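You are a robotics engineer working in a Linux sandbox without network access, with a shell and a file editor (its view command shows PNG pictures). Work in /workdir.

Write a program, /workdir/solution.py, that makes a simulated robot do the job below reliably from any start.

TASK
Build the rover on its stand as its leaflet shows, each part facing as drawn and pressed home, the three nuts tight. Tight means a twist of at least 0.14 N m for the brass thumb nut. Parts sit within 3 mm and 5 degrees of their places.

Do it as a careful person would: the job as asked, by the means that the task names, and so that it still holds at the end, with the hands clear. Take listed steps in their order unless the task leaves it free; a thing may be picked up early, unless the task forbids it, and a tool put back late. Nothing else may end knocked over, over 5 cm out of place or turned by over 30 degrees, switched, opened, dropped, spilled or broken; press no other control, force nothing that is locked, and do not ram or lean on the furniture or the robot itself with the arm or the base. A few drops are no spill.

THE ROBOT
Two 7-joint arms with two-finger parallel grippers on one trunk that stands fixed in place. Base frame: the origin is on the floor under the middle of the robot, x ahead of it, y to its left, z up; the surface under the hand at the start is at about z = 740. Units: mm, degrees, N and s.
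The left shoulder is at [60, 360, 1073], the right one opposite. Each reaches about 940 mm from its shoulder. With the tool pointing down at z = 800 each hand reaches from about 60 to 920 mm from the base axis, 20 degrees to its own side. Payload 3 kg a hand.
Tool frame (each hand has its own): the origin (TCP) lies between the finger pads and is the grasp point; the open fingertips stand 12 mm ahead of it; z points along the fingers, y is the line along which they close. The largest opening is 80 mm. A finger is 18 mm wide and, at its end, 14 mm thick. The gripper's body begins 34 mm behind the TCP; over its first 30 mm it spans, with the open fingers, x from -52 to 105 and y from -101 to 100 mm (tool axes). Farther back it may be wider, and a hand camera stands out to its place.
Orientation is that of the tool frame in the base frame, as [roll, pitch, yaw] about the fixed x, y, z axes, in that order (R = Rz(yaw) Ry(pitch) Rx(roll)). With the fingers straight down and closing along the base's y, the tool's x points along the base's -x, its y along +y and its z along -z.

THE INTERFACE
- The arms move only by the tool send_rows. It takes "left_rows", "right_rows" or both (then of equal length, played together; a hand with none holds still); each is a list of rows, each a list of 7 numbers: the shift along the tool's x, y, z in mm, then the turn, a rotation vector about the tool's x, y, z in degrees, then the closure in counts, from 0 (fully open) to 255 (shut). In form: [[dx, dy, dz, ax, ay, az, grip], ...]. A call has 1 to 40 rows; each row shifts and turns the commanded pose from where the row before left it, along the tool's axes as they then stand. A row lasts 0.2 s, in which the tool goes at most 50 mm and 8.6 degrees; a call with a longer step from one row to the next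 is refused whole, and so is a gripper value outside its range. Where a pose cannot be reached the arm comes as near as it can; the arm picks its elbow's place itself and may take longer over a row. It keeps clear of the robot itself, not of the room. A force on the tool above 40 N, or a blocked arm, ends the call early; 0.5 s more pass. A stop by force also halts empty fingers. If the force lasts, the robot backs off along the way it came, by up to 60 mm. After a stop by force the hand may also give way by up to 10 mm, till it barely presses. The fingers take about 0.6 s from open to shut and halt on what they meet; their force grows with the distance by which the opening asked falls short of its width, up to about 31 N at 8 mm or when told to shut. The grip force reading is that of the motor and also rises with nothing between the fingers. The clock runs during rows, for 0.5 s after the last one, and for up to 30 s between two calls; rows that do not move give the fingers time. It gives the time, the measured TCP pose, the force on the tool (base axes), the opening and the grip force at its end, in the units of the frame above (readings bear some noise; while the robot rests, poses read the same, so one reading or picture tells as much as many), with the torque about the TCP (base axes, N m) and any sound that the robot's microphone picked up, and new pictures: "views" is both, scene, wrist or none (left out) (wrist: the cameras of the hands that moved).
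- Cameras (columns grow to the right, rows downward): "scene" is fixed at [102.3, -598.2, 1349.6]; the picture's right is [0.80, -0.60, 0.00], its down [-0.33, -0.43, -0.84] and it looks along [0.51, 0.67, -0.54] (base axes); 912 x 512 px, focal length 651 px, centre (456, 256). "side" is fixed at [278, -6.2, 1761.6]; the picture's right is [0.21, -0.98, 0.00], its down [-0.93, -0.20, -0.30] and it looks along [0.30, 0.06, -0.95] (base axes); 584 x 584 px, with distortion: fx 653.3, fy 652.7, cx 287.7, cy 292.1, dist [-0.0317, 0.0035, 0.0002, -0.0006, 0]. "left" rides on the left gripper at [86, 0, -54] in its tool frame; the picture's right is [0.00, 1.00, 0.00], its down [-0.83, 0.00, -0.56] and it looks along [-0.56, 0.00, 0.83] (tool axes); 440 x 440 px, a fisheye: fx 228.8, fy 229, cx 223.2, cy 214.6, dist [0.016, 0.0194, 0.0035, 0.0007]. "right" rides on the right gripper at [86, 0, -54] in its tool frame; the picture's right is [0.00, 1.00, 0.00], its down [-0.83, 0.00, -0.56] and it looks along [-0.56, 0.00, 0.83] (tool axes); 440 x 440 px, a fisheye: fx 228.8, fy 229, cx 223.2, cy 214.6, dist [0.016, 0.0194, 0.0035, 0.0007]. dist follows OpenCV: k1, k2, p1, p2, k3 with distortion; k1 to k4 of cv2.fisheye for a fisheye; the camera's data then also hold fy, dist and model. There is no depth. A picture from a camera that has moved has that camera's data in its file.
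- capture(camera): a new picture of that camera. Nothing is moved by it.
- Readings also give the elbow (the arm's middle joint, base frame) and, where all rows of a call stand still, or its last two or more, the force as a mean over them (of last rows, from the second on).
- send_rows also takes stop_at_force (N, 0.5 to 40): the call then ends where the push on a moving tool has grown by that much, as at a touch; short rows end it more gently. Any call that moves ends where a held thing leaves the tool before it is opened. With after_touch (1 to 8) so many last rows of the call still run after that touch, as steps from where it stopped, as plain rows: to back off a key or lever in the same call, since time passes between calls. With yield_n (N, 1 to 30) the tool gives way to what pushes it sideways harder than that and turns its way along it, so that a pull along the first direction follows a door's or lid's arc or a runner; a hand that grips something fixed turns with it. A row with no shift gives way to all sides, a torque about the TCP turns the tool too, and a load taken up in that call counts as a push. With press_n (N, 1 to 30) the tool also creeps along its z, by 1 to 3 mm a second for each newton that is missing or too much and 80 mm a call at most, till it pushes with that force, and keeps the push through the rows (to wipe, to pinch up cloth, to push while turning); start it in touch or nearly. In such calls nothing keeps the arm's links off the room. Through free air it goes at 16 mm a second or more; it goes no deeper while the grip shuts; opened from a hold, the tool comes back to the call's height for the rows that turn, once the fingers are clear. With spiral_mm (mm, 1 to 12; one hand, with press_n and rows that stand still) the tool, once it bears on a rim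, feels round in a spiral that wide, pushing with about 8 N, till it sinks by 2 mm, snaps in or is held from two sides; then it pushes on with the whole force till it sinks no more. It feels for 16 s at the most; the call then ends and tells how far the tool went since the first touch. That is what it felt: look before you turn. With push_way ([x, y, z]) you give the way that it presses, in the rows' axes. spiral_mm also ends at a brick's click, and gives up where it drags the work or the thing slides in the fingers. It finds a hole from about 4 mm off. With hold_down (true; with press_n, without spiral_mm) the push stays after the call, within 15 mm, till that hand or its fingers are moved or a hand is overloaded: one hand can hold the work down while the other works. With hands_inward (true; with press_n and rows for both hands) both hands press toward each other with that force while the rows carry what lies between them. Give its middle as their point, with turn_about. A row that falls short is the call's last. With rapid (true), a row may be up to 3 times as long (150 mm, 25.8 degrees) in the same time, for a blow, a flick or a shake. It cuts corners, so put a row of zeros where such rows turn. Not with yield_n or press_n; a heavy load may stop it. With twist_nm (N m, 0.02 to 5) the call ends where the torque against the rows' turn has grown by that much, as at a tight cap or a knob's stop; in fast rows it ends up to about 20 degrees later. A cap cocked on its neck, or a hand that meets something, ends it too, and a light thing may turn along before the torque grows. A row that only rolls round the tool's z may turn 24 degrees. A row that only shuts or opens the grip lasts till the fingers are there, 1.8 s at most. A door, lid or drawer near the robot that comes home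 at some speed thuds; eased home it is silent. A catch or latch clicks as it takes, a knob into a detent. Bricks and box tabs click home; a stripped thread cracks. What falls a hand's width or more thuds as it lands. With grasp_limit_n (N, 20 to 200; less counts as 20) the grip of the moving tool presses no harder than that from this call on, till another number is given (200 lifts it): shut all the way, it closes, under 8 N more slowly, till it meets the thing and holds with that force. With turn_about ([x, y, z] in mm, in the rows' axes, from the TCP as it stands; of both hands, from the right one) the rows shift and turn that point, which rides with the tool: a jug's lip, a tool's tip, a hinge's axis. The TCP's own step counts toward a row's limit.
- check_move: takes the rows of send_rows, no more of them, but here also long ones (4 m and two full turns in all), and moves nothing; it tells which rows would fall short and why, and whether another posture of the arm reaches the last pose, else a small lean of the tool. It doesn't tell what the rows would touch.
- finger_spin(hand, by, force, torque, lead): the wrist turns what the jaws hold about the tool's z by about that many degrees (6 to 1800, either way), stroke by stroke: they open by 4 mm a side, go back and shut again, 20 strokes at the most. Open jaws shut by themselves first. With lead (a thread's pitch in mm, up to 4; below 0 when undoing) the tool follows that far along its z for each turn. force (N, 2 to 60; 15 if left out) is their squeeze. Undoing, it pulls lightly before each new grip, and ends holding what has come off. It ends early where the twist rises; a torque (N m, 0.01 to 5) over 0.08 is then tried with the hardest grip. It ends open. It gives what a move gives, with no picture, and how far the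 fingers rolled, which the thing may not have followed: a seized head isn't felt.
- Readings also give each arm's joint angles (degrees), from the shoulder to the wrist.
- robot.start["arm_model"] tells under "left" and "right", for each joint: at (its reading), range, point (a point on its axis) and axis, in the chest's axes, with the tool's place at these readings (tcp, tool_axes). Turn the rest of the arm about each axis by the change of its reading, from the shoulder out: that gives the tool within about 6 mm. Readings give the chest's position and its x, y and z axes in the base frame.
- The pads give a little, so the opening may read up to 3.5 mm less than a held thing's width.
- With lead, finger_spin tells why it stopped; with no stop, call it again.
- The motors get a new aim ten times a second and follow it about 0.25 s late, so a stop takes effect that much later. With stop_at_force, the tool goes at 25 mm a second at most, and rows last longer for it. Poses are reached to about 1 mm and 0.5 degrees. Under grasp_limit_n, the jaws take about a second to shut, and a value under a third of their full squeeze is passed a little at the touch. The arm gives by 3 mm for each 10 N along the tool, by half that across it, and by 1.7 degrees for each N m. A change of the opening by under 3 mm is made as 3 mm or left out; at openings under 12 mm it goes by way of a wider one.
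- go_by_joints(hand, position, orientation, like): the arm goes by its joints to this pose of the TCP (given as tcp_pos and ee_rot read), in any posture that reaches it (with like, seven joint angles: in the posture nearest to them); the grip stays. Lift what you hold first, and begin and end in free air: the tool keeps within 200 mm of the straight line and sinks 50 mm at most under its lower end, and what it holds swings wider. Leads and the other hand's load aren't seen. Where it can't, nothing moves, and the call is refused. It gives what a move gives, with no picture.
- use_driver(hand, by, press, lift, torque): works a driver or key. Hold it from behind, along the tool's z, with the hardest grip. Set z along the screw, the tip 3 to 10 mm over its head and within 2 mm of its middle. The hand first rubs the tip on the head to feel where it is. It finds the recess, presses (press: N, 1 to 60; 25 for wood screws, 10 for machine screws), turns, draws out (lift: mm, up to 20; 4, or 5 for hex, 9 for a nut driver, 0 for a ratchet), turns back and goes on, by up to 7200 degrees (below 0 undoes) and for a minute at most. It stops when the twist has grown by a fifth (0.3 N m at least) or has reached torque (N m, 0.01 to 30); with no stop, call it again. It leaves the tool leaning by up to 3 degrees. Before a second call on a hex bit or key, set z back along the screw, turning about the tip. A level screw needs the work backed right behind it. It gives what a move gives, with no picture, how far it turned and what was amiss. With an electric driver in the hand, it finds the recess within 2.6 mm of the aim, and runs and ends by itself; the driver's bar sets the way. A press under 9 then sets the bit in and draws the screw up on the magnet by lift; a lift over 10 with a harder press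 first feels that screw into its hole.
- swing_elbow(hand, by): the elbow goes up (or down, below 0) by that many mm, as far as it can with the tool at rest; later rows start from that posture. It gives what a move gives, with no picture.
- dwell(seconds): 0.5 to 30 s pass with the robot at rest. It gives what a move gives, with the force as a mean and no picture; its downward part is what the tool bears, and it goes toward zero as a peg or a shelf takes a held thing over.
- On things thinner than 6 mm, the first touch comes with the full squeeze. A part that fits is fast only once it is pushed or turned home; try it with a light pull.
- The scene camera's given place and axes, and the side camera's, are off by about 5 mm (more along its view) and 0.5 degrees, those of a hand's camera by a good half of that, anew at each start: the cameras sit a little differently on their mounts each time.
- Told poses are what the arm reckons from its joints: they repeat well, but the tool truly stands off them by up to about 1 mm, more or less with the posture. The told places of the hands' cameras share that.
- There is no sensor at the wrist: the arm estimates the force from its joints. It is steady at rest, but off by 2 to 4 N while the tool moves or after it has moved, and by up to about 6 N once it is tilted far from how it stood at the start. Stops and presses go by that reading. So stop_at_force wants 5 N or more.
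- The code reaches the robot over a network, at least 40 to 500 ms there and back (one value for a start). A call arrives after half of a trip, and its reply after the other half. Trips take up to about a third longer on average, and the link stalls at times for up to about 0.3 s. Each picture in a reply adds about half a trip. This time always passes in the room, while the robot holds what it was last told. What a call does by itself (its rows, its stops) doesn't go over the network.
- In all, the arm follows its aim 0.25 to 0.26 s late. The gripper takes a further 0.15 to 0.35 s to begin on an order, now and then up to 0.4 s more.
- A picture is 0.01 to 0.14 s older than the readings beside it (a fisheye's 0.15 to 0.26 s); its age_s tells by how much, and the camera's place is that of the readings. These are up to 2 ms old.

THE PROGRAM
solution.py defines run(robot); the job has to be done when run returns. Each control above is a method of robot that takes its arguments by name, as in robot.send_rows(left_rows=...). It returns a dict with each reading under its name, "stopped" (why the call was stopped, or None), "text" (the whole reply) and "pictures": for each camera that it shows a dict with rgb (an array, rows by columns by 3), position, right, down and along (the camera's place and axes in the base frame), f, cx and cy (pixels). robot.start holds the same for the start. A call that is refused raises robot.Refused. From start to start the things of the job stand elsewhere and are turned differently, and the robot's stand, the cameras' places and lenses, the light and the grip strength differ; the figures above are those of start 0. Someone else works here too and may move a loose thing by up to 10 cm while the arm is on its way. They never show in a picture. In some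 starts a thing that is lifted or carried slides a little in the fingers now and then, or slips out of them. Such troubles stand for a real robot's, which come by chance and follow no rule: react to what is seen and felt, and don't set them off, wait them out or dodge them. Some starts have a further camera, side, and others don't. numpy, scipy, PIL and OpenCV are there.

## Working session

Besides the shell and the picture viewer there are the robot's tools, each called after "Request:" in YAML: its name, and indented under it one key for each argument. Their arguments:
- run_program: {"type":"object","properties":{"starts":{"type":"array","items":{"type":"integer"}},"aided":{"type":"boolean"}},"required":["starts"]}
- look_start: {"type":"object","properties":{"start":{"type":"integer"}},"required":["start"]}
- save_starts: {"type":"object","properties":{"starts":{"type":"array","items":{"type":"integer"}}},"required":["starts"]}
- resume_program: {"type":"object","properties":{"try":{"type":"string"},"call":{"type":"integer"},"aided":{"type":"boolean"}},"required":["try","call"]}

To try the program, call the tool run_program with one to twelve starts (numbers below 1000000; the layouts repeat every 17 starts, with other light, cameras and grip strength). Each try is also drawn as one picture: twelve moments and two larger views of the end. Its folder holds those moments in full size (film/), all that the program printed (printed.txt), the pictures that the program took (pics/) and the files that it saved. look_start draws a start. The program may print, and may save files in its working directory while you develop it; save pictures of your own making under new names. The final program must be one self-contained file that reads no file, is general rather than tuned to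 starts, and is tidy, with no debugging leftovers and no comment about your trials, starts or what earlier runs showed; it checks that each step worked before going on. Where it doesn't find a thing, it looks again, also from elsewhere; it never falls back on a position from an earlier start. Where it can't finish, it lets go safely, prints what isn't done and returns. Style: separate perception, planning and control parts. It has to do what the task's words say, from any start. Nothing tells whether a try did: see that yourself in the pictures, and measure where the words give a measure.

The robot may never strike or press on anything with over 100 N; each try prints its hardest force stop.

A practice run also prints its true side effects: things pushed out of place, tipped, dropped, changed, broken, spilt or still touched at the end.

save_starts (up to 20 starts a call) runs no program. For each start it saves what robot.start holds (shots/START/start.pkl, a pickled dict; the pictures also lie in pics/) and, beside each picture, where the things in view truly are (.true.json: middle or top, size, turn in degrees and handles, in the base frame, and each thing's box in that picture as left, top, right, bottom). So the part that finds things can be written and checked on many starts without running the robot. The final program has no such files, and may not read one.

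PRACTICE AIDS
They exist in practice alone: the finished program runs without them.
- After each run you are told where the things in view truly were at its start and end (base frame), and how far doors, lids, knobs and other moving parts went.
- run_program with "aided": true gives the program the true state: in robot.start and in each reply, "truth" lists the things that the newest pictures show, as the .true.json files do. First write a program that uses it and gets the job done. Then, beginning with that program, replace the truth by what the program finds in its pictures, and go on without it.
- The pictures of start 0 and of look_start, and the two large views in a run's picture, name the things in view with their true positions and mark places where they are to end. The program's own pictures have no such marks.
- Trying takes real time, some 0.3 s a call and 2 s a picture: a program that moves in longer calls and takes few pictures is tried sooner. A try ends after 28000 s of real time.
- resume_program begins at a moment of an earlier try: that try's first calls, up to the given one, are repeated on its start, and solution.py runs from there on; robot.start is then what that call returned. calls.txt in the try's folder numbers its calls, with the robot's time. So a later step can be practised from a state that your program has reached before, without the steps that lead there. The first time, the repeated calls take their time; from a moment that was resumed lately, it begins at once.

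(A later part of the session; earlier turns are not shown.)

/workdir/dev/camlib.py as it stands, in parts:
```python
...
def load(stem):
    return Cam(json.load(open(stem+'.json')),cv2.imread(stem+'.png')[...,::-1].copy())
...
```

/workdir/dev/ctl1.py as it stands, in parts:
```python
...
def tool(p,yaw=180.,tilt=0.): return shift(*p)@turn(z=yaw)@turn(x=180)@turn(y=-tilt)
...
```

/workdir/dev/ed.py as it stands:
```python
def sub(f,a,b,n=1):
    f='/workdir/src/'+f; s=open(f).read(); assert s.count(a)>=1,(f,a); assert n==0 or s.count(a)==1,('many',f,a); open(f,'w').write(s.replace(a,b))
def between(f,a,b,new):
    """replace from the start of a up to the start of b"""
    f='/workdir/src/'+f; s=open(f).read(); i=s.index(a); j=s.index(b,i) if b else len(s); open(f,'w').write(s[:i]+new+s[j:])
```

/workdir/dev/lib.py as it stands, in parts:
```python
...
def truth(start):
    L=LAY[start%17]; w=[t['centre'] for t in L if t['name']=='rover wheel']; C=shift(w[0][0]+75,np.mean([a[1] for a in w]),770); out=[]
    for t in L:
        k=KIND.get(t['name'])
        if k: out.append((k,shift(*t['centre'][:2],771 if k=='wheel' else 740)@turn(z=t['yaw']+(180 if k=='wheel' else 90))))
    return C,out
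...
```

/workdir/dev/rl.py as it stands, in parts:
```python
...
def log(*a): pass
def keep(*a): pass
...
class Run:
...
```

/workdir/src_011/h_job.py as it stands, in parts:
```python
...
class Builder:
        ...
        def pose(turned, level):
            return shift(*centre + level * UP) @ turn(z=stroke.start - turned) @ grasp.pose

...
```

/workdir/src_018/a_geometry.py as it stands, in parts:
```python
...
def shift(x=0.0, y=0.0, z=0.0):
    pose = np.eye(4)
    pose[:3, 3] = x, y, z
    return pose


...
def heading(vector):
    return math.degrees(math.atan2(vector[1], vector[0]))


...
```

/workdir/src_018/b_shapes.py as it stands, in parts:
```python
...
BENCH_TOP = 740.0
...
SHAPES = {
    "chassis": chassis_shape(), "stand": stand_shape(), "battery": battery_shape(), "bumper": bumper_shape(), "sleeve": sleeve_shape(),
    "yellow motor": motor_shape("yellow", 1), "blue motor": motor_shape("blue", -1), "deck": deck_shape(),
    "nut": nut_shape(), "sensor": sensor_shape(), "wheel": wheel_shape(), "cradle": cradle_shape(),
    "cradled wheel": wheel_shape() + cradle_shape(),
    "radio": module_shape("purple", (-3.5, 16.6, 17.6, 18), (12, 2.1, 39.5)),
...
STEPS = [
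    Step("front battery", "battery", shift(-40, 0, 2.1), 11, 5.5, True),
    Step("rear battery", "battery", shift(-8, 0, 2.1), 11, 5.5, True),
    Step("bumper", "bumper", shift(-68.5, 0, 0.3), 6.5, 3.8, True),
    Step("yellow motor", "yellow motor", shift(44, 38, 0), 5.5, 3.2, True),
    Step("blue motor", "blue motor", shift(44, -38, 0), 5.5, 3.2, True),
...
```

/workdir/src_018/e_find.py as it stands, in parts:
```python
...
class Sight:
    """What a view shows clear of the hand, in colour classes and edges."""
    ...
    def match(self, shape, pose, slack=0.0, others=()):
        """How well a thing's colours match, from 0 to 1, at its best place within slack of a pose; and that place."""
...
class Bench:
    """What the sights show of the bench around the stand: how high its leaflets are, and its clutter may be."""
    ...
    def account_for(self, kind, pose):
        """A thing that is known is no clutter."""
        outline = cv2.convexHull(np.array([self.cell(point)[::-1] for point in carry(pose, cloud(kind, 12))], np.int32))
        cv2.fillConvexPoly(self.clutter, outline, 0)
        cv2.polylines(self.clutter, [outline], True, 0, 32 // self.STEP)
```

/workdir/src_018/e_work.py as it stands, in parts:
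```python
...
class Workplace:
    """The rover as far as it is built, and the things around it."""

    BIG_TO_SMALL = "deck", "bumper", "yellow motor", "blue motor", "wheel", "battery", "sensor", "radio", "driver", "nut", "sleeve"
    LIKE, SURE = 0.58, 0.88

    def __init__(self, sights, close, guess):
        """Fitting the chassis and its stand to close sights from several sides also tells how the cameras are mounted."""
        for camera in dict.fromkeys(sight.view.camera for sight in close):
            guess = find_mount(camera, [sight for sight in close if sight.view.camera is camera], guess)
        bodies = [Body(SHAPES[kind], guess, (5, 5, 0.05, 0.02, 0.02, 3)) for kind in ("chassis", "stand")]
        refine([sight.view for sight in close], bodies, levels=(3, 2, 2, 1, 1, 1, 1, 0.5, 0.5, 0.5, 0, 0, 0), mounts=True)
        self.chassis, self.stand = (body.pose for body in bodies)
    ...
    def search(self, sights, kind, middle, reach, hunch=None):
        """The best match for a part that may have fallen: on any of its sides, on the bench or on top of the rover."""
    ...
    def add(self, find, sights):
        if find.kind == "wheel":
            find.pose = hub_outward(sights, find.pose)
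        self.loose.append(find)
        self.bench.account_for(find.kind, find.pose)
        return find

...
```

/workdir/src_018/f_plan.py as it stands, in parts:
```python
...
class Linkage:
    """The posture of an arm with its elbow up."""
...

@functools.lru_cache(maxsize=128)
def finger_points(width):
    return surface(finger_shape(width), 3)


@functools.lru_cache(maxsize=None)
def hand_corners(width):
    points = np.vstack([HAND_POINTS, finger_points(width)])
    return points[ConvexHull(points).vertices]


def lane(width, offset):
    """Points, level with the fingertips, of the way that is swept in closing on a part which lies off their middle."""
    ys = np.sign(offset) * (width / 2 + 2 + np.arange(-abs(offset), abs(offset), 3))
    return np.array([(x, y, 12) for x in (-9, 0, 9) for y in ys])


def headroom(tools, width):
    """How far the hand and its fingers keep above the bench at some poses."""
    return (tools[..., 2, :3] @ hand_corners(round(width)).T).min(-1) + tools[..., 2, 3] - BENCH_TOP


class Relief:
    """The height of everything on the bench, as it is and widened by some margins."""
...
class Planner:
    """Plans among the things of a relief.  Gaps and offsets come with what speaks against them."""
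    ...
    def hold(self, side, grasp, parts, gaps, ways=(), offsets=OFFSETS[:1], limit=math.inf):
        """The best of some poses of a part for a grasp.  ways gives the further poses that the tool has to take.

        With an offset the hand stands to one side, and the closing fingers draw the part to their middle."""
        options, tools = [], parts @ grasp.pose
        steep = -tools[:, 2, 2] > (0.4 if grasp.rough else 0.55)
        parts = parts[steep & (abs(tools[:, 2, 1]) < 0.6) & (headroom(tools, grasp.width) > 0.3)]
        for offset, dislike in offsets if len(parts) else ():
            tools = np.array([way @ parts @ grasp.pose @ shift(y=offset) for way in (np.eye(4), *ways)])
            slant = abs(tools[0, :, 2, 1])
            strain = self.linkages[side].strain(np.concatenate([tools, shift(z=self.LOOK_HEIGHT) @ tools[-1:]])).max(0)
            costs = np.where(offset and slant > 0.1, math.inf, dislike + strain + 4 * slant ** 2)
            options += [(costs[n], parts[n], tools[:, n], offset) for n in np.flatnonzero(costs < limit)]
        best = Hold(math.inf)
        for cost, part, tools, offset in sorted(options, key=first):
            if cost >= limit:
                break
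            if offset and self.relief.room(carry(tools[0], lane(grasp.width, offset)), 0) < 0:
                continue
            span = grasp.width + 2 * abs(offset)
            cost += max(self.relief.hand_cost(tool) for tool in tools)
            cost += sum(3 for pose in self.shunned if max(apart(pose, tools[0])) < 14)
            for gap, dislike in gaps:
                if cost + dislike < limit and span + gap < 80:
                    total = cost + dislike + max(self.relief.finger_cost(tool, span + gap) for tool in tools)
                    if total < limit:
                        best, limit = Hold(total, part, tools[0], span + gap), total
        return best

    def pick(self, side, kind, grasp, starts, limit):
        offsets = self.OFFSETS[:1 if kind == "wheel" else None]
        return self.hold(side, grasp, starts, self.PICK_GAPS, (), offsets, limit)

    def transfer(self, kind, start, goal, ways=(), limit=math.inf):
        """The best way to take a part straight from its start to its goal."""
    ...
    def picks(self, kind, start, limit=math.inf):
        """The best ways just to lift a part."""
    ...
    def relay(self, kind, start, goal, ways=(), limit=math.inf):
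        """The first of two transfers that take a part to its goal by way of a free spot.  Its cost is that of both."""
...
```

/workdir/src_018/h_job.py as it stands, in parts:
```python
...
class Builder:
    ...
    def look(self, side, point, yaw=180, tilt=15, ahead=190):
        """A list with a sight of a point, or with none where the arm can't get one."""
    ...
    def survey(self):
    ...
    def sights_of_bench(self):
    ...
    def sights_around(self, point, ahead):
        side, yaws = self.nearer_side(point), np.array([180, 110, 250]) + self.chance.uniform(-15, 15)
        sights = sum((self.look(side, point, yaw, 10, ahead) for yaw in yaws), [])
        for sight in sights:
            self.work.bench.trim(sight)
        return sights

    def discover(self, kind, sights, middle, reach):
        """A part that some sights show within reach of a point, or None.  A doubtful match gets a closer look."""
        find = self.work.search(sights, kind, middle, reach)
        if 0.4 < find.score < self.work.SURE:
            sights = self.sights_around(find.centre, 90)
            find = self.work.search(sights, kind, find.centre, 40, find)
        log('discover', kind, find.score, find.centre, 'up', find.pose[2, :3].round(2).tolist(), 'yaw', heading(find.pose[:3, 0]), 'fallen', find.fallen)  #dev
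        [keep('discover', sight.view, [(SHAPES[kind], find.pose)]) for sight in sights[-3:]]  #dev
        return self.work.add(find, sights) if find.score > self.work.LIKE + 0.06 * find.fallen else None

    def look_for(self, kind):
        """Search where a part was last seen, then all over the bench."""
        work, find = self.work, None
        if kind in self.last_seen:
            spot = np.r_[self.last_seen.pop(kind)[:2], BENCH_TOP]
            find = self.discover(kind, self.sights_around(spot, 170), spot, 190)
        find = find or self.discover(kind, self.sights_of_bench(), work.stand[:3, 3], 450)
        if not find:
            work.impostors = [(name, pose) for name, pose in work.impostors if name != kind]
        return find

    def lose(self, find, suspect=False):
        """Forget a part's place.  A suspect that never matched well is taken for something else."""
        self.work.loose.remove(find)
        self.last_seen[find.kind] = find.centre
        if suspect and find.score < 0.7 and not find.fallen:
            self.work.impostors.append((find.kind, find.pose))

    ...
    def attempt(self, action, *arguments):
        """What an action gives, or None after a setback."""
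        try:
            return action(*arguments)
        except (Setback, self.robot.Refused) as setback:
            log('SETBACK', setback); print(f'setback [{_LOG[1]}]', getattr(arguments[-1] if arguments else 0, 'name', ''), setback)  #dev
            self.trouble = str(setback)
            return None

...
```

```bash
cd /workdir && python3 - <<'EOF'
exec(open('dev/ed.py').read())
between('f_plan.py','def lane(width, offset):','def headroom','''@functools.lru_cache(maxsize=128)
def lane(width, offset):
    """Points of the way that is swept in closing on a part which lies off the fingers' middle."""
    finger = finger_points(0)[finger_points(0)[:, 1] >= 0]
    places = width / 2 + np.arange(2 - abs(offset), abs(offset), 10)
    return np.vstack([(finger + (0, y, 0)) * (1, np.sign(offset), 1) for y in places])


''')
sub('f_plan.py','lane(grasp.width, offset)','lane(round(grasp.width), offset)')
between('h_job.py','    def discover(self','    def lose(self','''    def discover(self, kind, sights, middle, reach):
        """The best match for a part within reach of a point, and the sights that show it.  A doubtful one gets a closer look."""
        find = self.work.search(sights, kind, middle, reach)
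        if 0.4 < find.score < self.work.SURE:
            sights = self.sights_around(find.centre, 90)
            find = self.work.search(sights, kind, find.centre, 40, find)
        log('discover', kind, find.score, find.centre, 'up', find.pose[2, :3].round(2).tolist(), 'yaw', heading(find.pose[:3, 0]), 'fallen', find.fallen)  #dev
        [keep('discover', sight.view, [(SHAPES[kind], find.pose)]) for sight in sights[-3:]]  #dev
        return find, sights

    def look_for(self, kind):
        """Search where a part was last seen and, unless it is clearly there, all over the bench."""
        work, matches = self.work, []
        if kind in self.last_seen:
            spot = np.r_[self.last_seen.pop(kind)[:2], BENCH_TOP]
            matches.append(self.discover(kind, self.sights_around(spot, 170), spot, 190))
        if not any(find.score > work.CLEAR for find, _ in matches):
            matches.append(self.discover(kind, self.sights_of_bench(), work.stand[:3, 3], 450))
        find, sights = max(matches, key=lambda match: match[0].score)
        if find.score > work.LIKE + 0.06 * find.fallen:
            return work.add(find, sights)
        work.impostors = [(name, pose) for name, pose in work.impostors if name != kind]
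        return None

''')
sub('e_work.py','LIKE, SURE = 0.58, 0.88','LIKE, CLEAR, SURE = 0.58, 0.78, 0.88')
EOF
cat > dev/t_181.py <<'EOF'
exec(open('/workdir/dev/rl.py').read())
r=Run('018_start181'); S=[Sight(v) for v in r.survey()]
B=Bench(S,r.stand[:3,3]); C=r.chassis
start=pickle.load(open('/workdir/shots/2/start.pkl','rb')); LK={s:Linkage(start,s) for s in('left','right')}
Ct,T=truth(181); fixed=[('chassis',C),('stand',r.stand)]+[('cradle',p) for k,p in T if k=='wheel']
T.append(('bumper',shift(660,44,740)))
for k,p in fixed+T: B.account_for(k,p)
T=[(k,p) for k,p in T if k!='battery']+[('battery',C@STEPS[0].seat)]
p=[x for x in r.R if x['call']==90][0]['scene'][0][1]; B.account_for('battery',p)
P=Planner(LK,Relief(B,fixed+T))
t=time.time(); tr=P.transfer('battery',p,C@STEPS[1].seat); print(tr.cost,time.time()-t)
for tr in [tr,P.relay('battery',p,C@STEPS[1].seat)]+P.picks('battery',p):
    if tr.cost<math.inf: print(round(tr.cost,1),tr.side,tr.grasp.tilt,tr.grasp.rough,round(tr.grasp.width),round(tr.pick.opening),tr.pick.tool[:3,3],heading(tr.pick.tool[:3,0]))
print(time.time()-t)
EOF
python3 dev/t_181.py
```

```text
inf 0.6690301895141602
9.7 right 24 True 50 66 [484.98 105.58 759.08] -165.0
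8.6 right 0 True 51 67 [484.95 106.06 755.  ] 180.0
8.7 right 24 True 50 66 [484.98 105.58 759.08] -165.0
8.7 left 24 True 50 66 [484.98 105.58 759.08] -165.0
8.7 right 12 True 50 66 [487.28 106.2  757.76] -165.00000000000003
8.7 left 12 True 50 66 [487.28 106.2  757.76] -165.00000000000003
9.4 left 12 True 51 67 [481.73 106.06 755.86] 180.0
9.4 right 0 True 50 66 [489.9 106.9 755. ] -165.00000000000003
9.4 right 12 True 51 67 [481.73 106.06 755.86] 180.0
9.5 right 12 True 50 66 [492.   107.46 756.72] -165.00000000000003
9.5 left 12 True 50 66 [492.   107.46 756.72] -165.00000000000003
9.5 left 0 True 51 67 [484.95 106.06 755.  ] 180.0
9.5 right 0 True 50 66 [485.07 105.6  755.  ] -165.00000000000003
9.6 right 0 True 50 66 [489.9 106.9 755. ] 14.999999999999996
9.6 right 24 True 50 66 [489.39 106.76 757.05] -165.0
9.6 left 24 True 50 66 [489.39 106.76 757.05] -165.0
9.6 right 36 True 50 66 [487.41 106.23 758.84] -165.0
9.6 left 36 True 50 66 [487.41 106.23 758.84] -165.0
9.7 right 0 True 50 66 [485.07 105.6  755.  ] 14.999999999999996
9.7 right 0 True 51 67 [489.95 106.06 755.  ] 180.0
9.7 left 12 True 50 66 [482.56 104.93 758.8 ] -165.00000000000003
9.7 right 12 True 50 66 [482.56 104.93 758.8 ] -165.00000000000003
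9.8 right 0 True 51 67 [479.95 106.06 755.  ] 180.0
9.8 left -24 True 50 66 [484.98 105.58 759.08] 14.999999999999996
9.8 right -24 True 50 66 [484.98 105.58 759.08] 14.999999999999996
9.9 right 24 True 50 66 [483.8  105.26 756.34] -165.0
9.9 left -12 True 50 66 [487.28 106.2  757.76] 14.999999999999996
9.9 left 24 True 50 66 [483.8  105.26 756.34] -165.0
9.9 right -12 True 50 66 [487.28 106.2  757.76] 14.999999999999996
10.0 right 0 True 50 66 [485.07 105.6  758.  ] -165.00000000000003
10.0 right 0 True 50 60 [480.24 104.31 755.  ] -165.00000000000003
10.0 left 12 True 51 67 [487.24 106.06 757.76] 180.0
10.0 left 12 True 51 67 [482.35 106.06 758.8 ] 180.0
10.0 right 12 True 51 67 [487.24 106.06 757.76] 180.0
10.0 right 12 True 51 67 [482.35 106.06 758.8 ] 180.0
10.1 right 0 True 51 67 [484.95 106.06 758.  ] 180.0
10.1 right 0 True 50 66 [485.07 105.6  758.  ] 14.999999999999996
10.1 right 0 True 50 60 [480.24 104.31 755.  ] 14.999999999999996
10.1 left 24 True 51 67 [483.64 106.06 756.34] 180.0
10.2 right 24 True 51 67 [483.64 106.06 756.34] 180.0
10.3 left 12 True 50 66 [481.95 104.77 755.86] -165.00000000000003
10.3 right 12 True 50 66 [481.95 104.77 755.86] -165.00000000000003
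10.3 right 0 True 51 67 [489.95 106.06 758.  ] 180.0
10.3 left 0 True 50 66 [489.9 106.9 755. ] -165.00000000000003
10.4 left 24 True 51 67 [484.86 106.06 759.08] 180.0
10.4 left 0 True 50 66 [489.9 106.9 755. ] 14.999999999999996
10.4 right 0 True 50 60 [480.24 104.31 758.  ] -165.00000000000003
10.4 right 24 True 51 67 [484.86 106.06 759.08] 180.0
10.4 right 0 True 51 67 [484.96 106.04 755.  ] -150.0
10.4 left 0 True 50 66 [485.07 105.6  755.  ] -165.00000000000003
10.5 right 0 True 51 67 [489.29 108.54 755.  ] -150.0
10.5 left 0 True 51 67 [489.95 106.06 755.  ] 180.0
10.5 right 12 True 50 66 [486.68 106.03 754.83] -165.00000000000003
10.5 left 12 True 50 66 [486.68 106.03 754.83] -165.00000000000003
10.5 right 0 True 51 67 [480.63 103.54 755.  ] -150.0
10.5 right 0 True 50 60 [480.24 104.31 758.  ] 14.999999999999996
10.5 left 0 True 50 66 [485.07 105.6  755.  ] 14.999999999999996
10.6 left 12 True 51 67 [486.62 106.06 754.83] 180.0
10.6 right 0 True 50 66 [489.9 106.9 758. ] -165.00000000000003
10.6 right 12 True 51 67 [486.62 106.06 754.83] 180.0
10.6 right 0 True 51 67 [484.96 106.04 755.  ] 29.999999999999993
10.6 left 12 True 51 67 [492.13 106.06 756.72] 180.0
10.6 left -12 True 50 66 [492.   107.46 756.72] 14.999999999999996
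10.6 right 0 True 51 67 [489.29 108.54 755.  ] 29.999999999999993
10.6 right -12 True 50 66 [492.   107.46 756.72] 14.999999999999996
10.6 right 12 True 51 67 [492.13 106.06 756.72] 180.0
10.7 right 0 True 51 67 [480.63 103.54 755.  ] 29.999999999999993
10.7 right 0 True 50 66 [489.9 106.9 758. ] 14.999999999999996
10.7 left 0 True 51 67 [479.95 106.06 755.  ] 180.0
10.8 left -24 True 50 66 [489.39 106.76 757.05] 14.999999999999996
10.8 right -24 True 50 66 [489.39 106.76 757.05] 14.999999999999996
10.8 left 0 True 50 66 [485.07 105.6  758.  ] -165.00000000000003
10.9 left -12 True 50 66 [482.56 104.93 758.8 ] 14.999999999999996
10.9 left 0 True 51 67 [484.95 106.06 758.  ] 180.0
10.9 right -12 True 50 66 [482.56 104.93 758.8 ] 14.999999999999996
10.9 left 0 True 50 66 [485.07 105.6  758.  ] 14.999999999999996
10.9 left 0 True 50 60 [480.24 104.31 755.  ] -165.00000000000003
11.0 left 12 True 51 67 [491.17 109.62 756.72] -150.0
11.0 right 12 True 51 67 [491.17 109.62 756.72] -150.0
11.0 left 0 True 50 60 [480.24 104.31 755.  ] 14.999999999999996
11.0 left -24 True 50 66 [483.8  105.26 756.34] 14.999999999999996
11.0 right -24 True 50 66 [483.8  105.26 756.34] 14.999999999999996
11.0 left 0 True 51 67 [489.95 106.06 758.  ] 180.0
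11.0 right 12 True 50 66 [492.6  107.63 759.65] -165.00000000000003
11.1 left 12 True 50 66 [492.6  107.63 759.65] -165.00000000000003
11.1 left -12 True 51 67 [491.17 109.62 756.72] 29.999999999999993
11.2 right -12 True 51 67 [491.17 109.62 756.72] 29.999999999999993
11.2 left -12 True 50 66 [492.6  107.63 759.65] 14.999999999999996
11.2 right 12 True 50 66 [487.88 106.36 760.69] -165.00000000000003
11.2 left 12 True 50 66 [487.88 106.36 760.69] -165.00000000000003
11.2 right -12 True 50 66 [492.6  107.63 759.65] 14.999999999999996
11.2 right 36 True 50 66 [485.71 105.77 756.41] -165.0
11.2 left 36 True 50 66 [485.71 105.77 756.41] -165.0
11.2 right 24 True 50 66 [490.57 107.08 759.79] -165.0
11.2 right 24 True 50 66 [486.16 105.9  761.82] -165.0
11.2 left 24 True 50 66 [490.57 107.08 759.79] -165.0
11.2 left 24 True 50 66 [486.16 105.9  761.82] -165.0
11.3 left 0 True 50 60 [480.24 104.31 758.  ] -165.00000000000003
11.3 left 12 True 51 67 [482.16 104.42 755.86] -150.0
11.3 left 24 True 51 67 [489.43 106.06 757.05] 180.0
11.3 right 12 True 51 67 [482.16 104.42 755.86] -150.0
11.3 right 24 True 51 67 [489.43 106.06 757.05] 180.0
11.3 left 36 True 51 67 [487.37 106.06 758.84] 180.0
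11.3 right 0 True 51 67 [479.95 106.06 758.  ] 180.0
11.3 left 0 True 50 60 [480.24 104.31 758.  ] 14.999999999999996
11.4 right 36 True 51 67 [487.37 106.06 758.84] 180.0
11.4 left -12 True 50 66 [481.95 104.77 755.86] 14.999999999999996
11.4 left 0 True 51 67 [489.29 108.54 755.  ] -150.0
11.4 left 0 True 51 67 [484.96 106.04 755.  ] -150.0
11.4 left -12 True 51 67 [482.16 104.42 755.86] 29.999999999999993
11.4 right -12 True 50 66 [481.95 104.77 755.86] 14.999999999999996
11.4 left 0 True 50 66 [489.9 106.9 758. ] -165.00000000000003
11.4 left 0 True 51 67 [484.96 106.04 755.  ] 29.999999999999993
11.4 left 0 True 51 67 [489.29 108.54 755.  ] 29.999999999999993
11.5 left 0 True 51 67 [480.63 103.54 755.  ] -150.0
11.5 left 0 True 50 66 [489.9 106.9 758. ] 14.999999999999996
11.5 right -12 True 51 67 [482.16 104.42 755.86] 29.999999999999993
11.5 left 0 True 51 67 [480.63 103.54 755.  ] 29.999999999999993
11.6 left 12 True 51 67 [486.94 107.18 757.76] -150.0
11.6 left 12 True 51 67 [482.7  104.73 758.8 ] -150.0
11.6 right 12 True 51 67 [486.94 107.18 757.76] -150.0
11.6 right 12 True 51 67 [482.7  104.73 758.8 ] -150.0
11.6 left -12 True 50 66 [486.68 106.03 754.83] 14.999999999999996
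11.6 right -12 True 51 67 [488.18 106.06 755.86] 180.0
11.6 right -12 True 50 66 [486.68 106.03 754.83] 14.999999999999996
11.7 right -12 True 50 66 [488.19 106.44 755.86] -165.00000000000003
11.8 right 12 True 50 66 [488.19 106.44 755.86] 14.999999999999996
10.728707551956177
```

```bash
cd /workdir && cat dev/t_rand.py; grep -h "isn't where it was" runs/01[2-8]*/printed.txt | sed 's/setback \[[0-9]*\] //' | sort | uniq -c | sort -rn
```

```text
"""planning only, on made-up layouts: python3 dev/t_rand.py first last"""
exec(open('/workdir/dev/t_plan.py').read().split('for st in [int')[0])
for f in ('g_arm','h_job'): exec(''.join(l for l in open(f'/workdir/src/{f}.py') if not l.rstrip().endswith('#dev')))
from scipy.spatial import cKDTree
import types
POS={}
for st in range(17):
    C,T=truth(st)
    for k,p in T: POS.setdefault(k,[]).append(p[:2,3]-C[:2,3])
ALL=np.vstack([v for k,v in POS.items() if k not in('wheel',)])
def layout(seed):
    rng=np.random.default_rng(seed); C=shift(rng.choice([680,730,780]),rng.choice([30,-20,-70,-120]),770); B=FB(C)
    T=[('wheel',shift(C[0,3]-75,C[1,3]+s*165,771)@turn(z=90+90*s)) for s in(1,-1)]
    fixed=[('chassis',C),('stand',C)]+[('cradle',p) for k,p in T]
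    pts=[carry(p,cloud(k,3))[:,:2] for k,p in T+fixed[2:]]; S=cKDTree(carry(C,cloud('stand',3))[:,:2])
    for k in ['deck','battery','battery','bumper','yellow motor','blue motor']+['sleeve']*3+['nut']*3+['sensor','driver','radio']:
        tree=cKDTree(np.vstack(pts))
        while True:
            src=np.array(POS[k]) if k in('deck','battery') or (k!='bumper' and rng.random()<.5) else ALL
            xy=src[rng.integers(len(src))]+rng.normal(0,18,2)
            p=shift(*(C[:2,3]+xy),740)@turn(z=rng.uniform(-40,40) if k=='battery' else rng.uniform(0,360)); q=carry(p,cloud(k,3))[:,:2]; r=q-C[:2,3]
            if r[:,0].min()<-245 or r[:,1].min()<-318 or r[:,1].max()>345 or ((r[:,0]>138)&(r[:,1]>-215)).any() or p[0,3]>908: continue
            if tree.query(q)[0].min()>=20 and S.query(q)[0].min()>=11: break
        T.append((k,p)); pts.append(q)
    return C,T,B,fixed
class Fake(Builder):
    def __init__(s,seed):
        C,T,B,fixed=layout(seed); s.arms={k:types.SimpleNamespace(linkage=v,load=None) for k,v in LK.items()}
        w=s.work=Workplace.__new__(Workplace); w.chassis=w.stand=C; w.bench=B; w.fitted=[]; w.impostors=[]; w.loose=[Find(k,p,1.0) for k,p in T]; w.cradles=[p for k,p in T if k=='wheel']
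        s.shunned,s.last_seen,s.trouble,s.chance,s.notes=[],{},'',np.random.default_rng(0),[]; s.robot=types.SimpleNamespace(Refused=KeyError); s.C=C
    def take(s,find,tr):
        s.work.loose.remove(find); s.held=find
        if tr.cost>7 or tr.pick.cost>4.5: s.notes.append(f'{find.kind}@{(find.pose[:2,3]-s.C[:2,3]).round()} {tr.cost:.0f}/{tr.pick.cost:.0f}{" rough" if tr.grasp.rough else ""}')
    def insert(s,arm,step,place): s.work.fitted.append(step)
    def set_down(s,arm,hold): s.work.loose.append(Find(s.held.kind,hold.part,1.0)); s.notes.append('~')
    def lose(s,find,suspect=False): s.notes.append(f'STUCK {find.kind}@{(find.pose[:2,3]-s.C[:2,3]).round()}'); raise IndexError
    def finish(s,step): return True
if __name__=='__main__':
  for seed in range(int(sys.argv[1]),int(sys.argv[2])):
    t=time.time(); b=Fake(seed); ok=False
    try:
        b.clear_the_way(); ok=all(b.do(step) for step in STEPS)
    except IndexError: pass
    print(seed,b.C[:2,3],'ok' if ok else 'FAIL '+b.trouble,' '.join(b.notes),f'{time.time()-t:.0f}s',flush=True)
      5 front battery the part isn't where it was
      4 yellow motor the part isn't where it was
      4 right sleeve the part isn't where it was
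      4 rear sleeve the part isn't where it was
      4 rear battery the part isn't where it was
      3 left nut the part isn't where it was
      2 sensor the part isn't where it was
      2 rear nut the part isn't where it was
      2 driver module the part isn't where it was
      2 deck the part isn't where it was
      1 bumper the part isn't where it was
      1 blue motor the part isn't where it was
      1  the part isn't where it was
```

```bash
cd /workdir && (timeout 500 python3 dev/t_rand.py 200 215 > /tmp/r1.txt 2>&1 &) ; timeout 500 python3 dev/t_rand.py 215 230 > /tmp/r2.txt 2>&1; sleep 5; cat /tmp/r1.txt /tmp/r2.txt | cut -c1-200
```

```text
Traceback (most recent call last):
  File "/workdir/dev/t_rand.py", line 42, in <module>
    b.clear_the_way(); ok=all(b.do(step) for step in STEPS)
                          ~~~^^^^^^^^^^^^^^^^^^^^^^^^^^^^^^
  File "/workdir/dev/t_rand.py", line 42, in <genexpr>
    b.clear_the_way(); ok=all(b.do(step) for step in STEPS)
                              ~~~~^^^^^^
  File "<string>", line 490, in do
AttributeError: 'Fake' object has no attribute 'jolted'
Traceback (most recent call last):
  File "/workdir/dev/t_rand.py", line 42, in <module>
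    b.clear_the_way(); ok=all(b.do(step) for step in STEPS)
                          ~~~^^^^^^^^^^^^^^^^^^^^^^^^^^^^^^
  File "/workdir/dev/t_rand.py", line 42, in <genexpr>
    b.clear_the_way(); ok=all(b.do(step) for step in STEPS)
                              ~~~~^^^^^^
  File "<string>", line 490, in do
AttributeError: 'Fake' object has no attribute 'jolted'
```

```bash
cd /workdir && sed -i "s/s.C=C$/s.C=C; s.jolted=False/; s/    def finish(s,step): return True/    def finish(s,step): return True\n    def check_stock(s): pass/" dev/t_rand.py && (timeout 500 python3 dev/t_rand.py 200 215 > /tmp/r1.txt 2>&1 &) ; timeout 500 python3 dev/t_rand.py 215 230 > /tmp/r2.txt 2>&1; sleep 20; cat /tmp/r1.txt /tmp/r2.txt | cut -c1-200
```

```text
200 [680. -70.] ok ~ 12s
201 [ 680. -120.] ok  12s
202 [680. -20.] ok  10s
203 [ 680. -120.] ok  7s
204 [780. -70.] ok ~ ~ ~ ~ 24s
205 [ 730. -120.] ok ~ ~ 12s
206 [ 730. -120.] ok ~ 13s
207 [680. -20.] ok ~ 9s
208 [ 780. -120.] ok ~ ~ ~ ~ ~ wheel@[-75. 165.] 7/0 21s
209 [780. -20.] ok sensor@[ 115. -139.] 7/3 rough ~ ~ driver@[ 10. 103.] 9/2 ~ 37s
210 [680. -70.] ok blue motor@[-51. 108.] 11/6 rough ~ ~ 15s
211 [680. -20.] ok  10s
212 [680. -70.] ok sensor@[-65.  90.] 5/5 13s
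213 [680. -70.] ok bumper@[ 181. -275.] 6/6 9s
214 [680.  30.] ok  12s
215 [ 780. -120.] ok ~ ~ ~ ~ ~ wheel@[-75. 165.] 7/0 19s
216 [ 780. -120.] ok ~ ~ ~ wheel@[-75. 165.] 7/0 16s
217 [ 780. -120.] ok ~ ~ ~ wheel@[-75. 165.] 7/0 17s
218 [ 730. -120.] ok ~ ~ 17s
219 [680. -70.] ok ~ 11s
220 [ 780. -120.] ok ~ ~ ~ wheel@[-75. 165.] 7/0 13s
221 [730. -20.] ok ~ ~ 13s
222 [730. -20.] ok yellow motor@[ 174. -248.] 17/9 rough ~ 9s
223 [ 730. -120.] ok ~ 10s
224 [780. -70.] ok driver@[ 109. -111.] 11/6 ~ ~ 19s
225 [780. -70.] ok ~ ~ driver@[-107.   86.] 8/5 28s
226 [780. -70.] ok ~ ~ ~ sleeve@[ 95. 125.] 8/5 ~ ~ driver@[ -5. 134.] 9/2 rough ~ ~ 26s
227 [730. -20.] ok ~ 11s
228 [730. -70.] ok ~ ~ 11s
229 [ 730. -120.] ok ~ 9s
```

```bash
cd /workdir && python3 - <<'EOF'
exec(open('dev/ed.py').read())
sub('h_job.py','''        """What an action gives, or None after a setback."""
        try:
            return action(*arguments)
        except (Setback, self.robot.Refused) as setback:
''','''        """What an action gives, or None after a setback, a refused call or a fit that has no solution."""
        try:
            return action(*arguments)
        except (Setback, self.robot.Refused, ValueError, cv2.error) as setback:
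            isinstance(setback, Setback) or print(__import__('traceback').format_exc())  #dev
''')
EOF
python3 dev/build.py final && python3 dev/names.py; python3 dev/build.py dev && cp -r src src_019
```

```text
2344 lines
unused globals ['LIKENESS', 'material', 'run']
unused methods []
unknown attrs ['Refused', 'align_vectors', 'as_matrix', 'as_rotvec', 'at', 'capture', 'default_rng', 'finger_spin', 'from_euler', 'from_matrix', 'go_by_joints', 'integers', 'lru_cache', 'send_rows', 'suppress', 'uniform', 'vertices']
long lines 0
2404 lines
```

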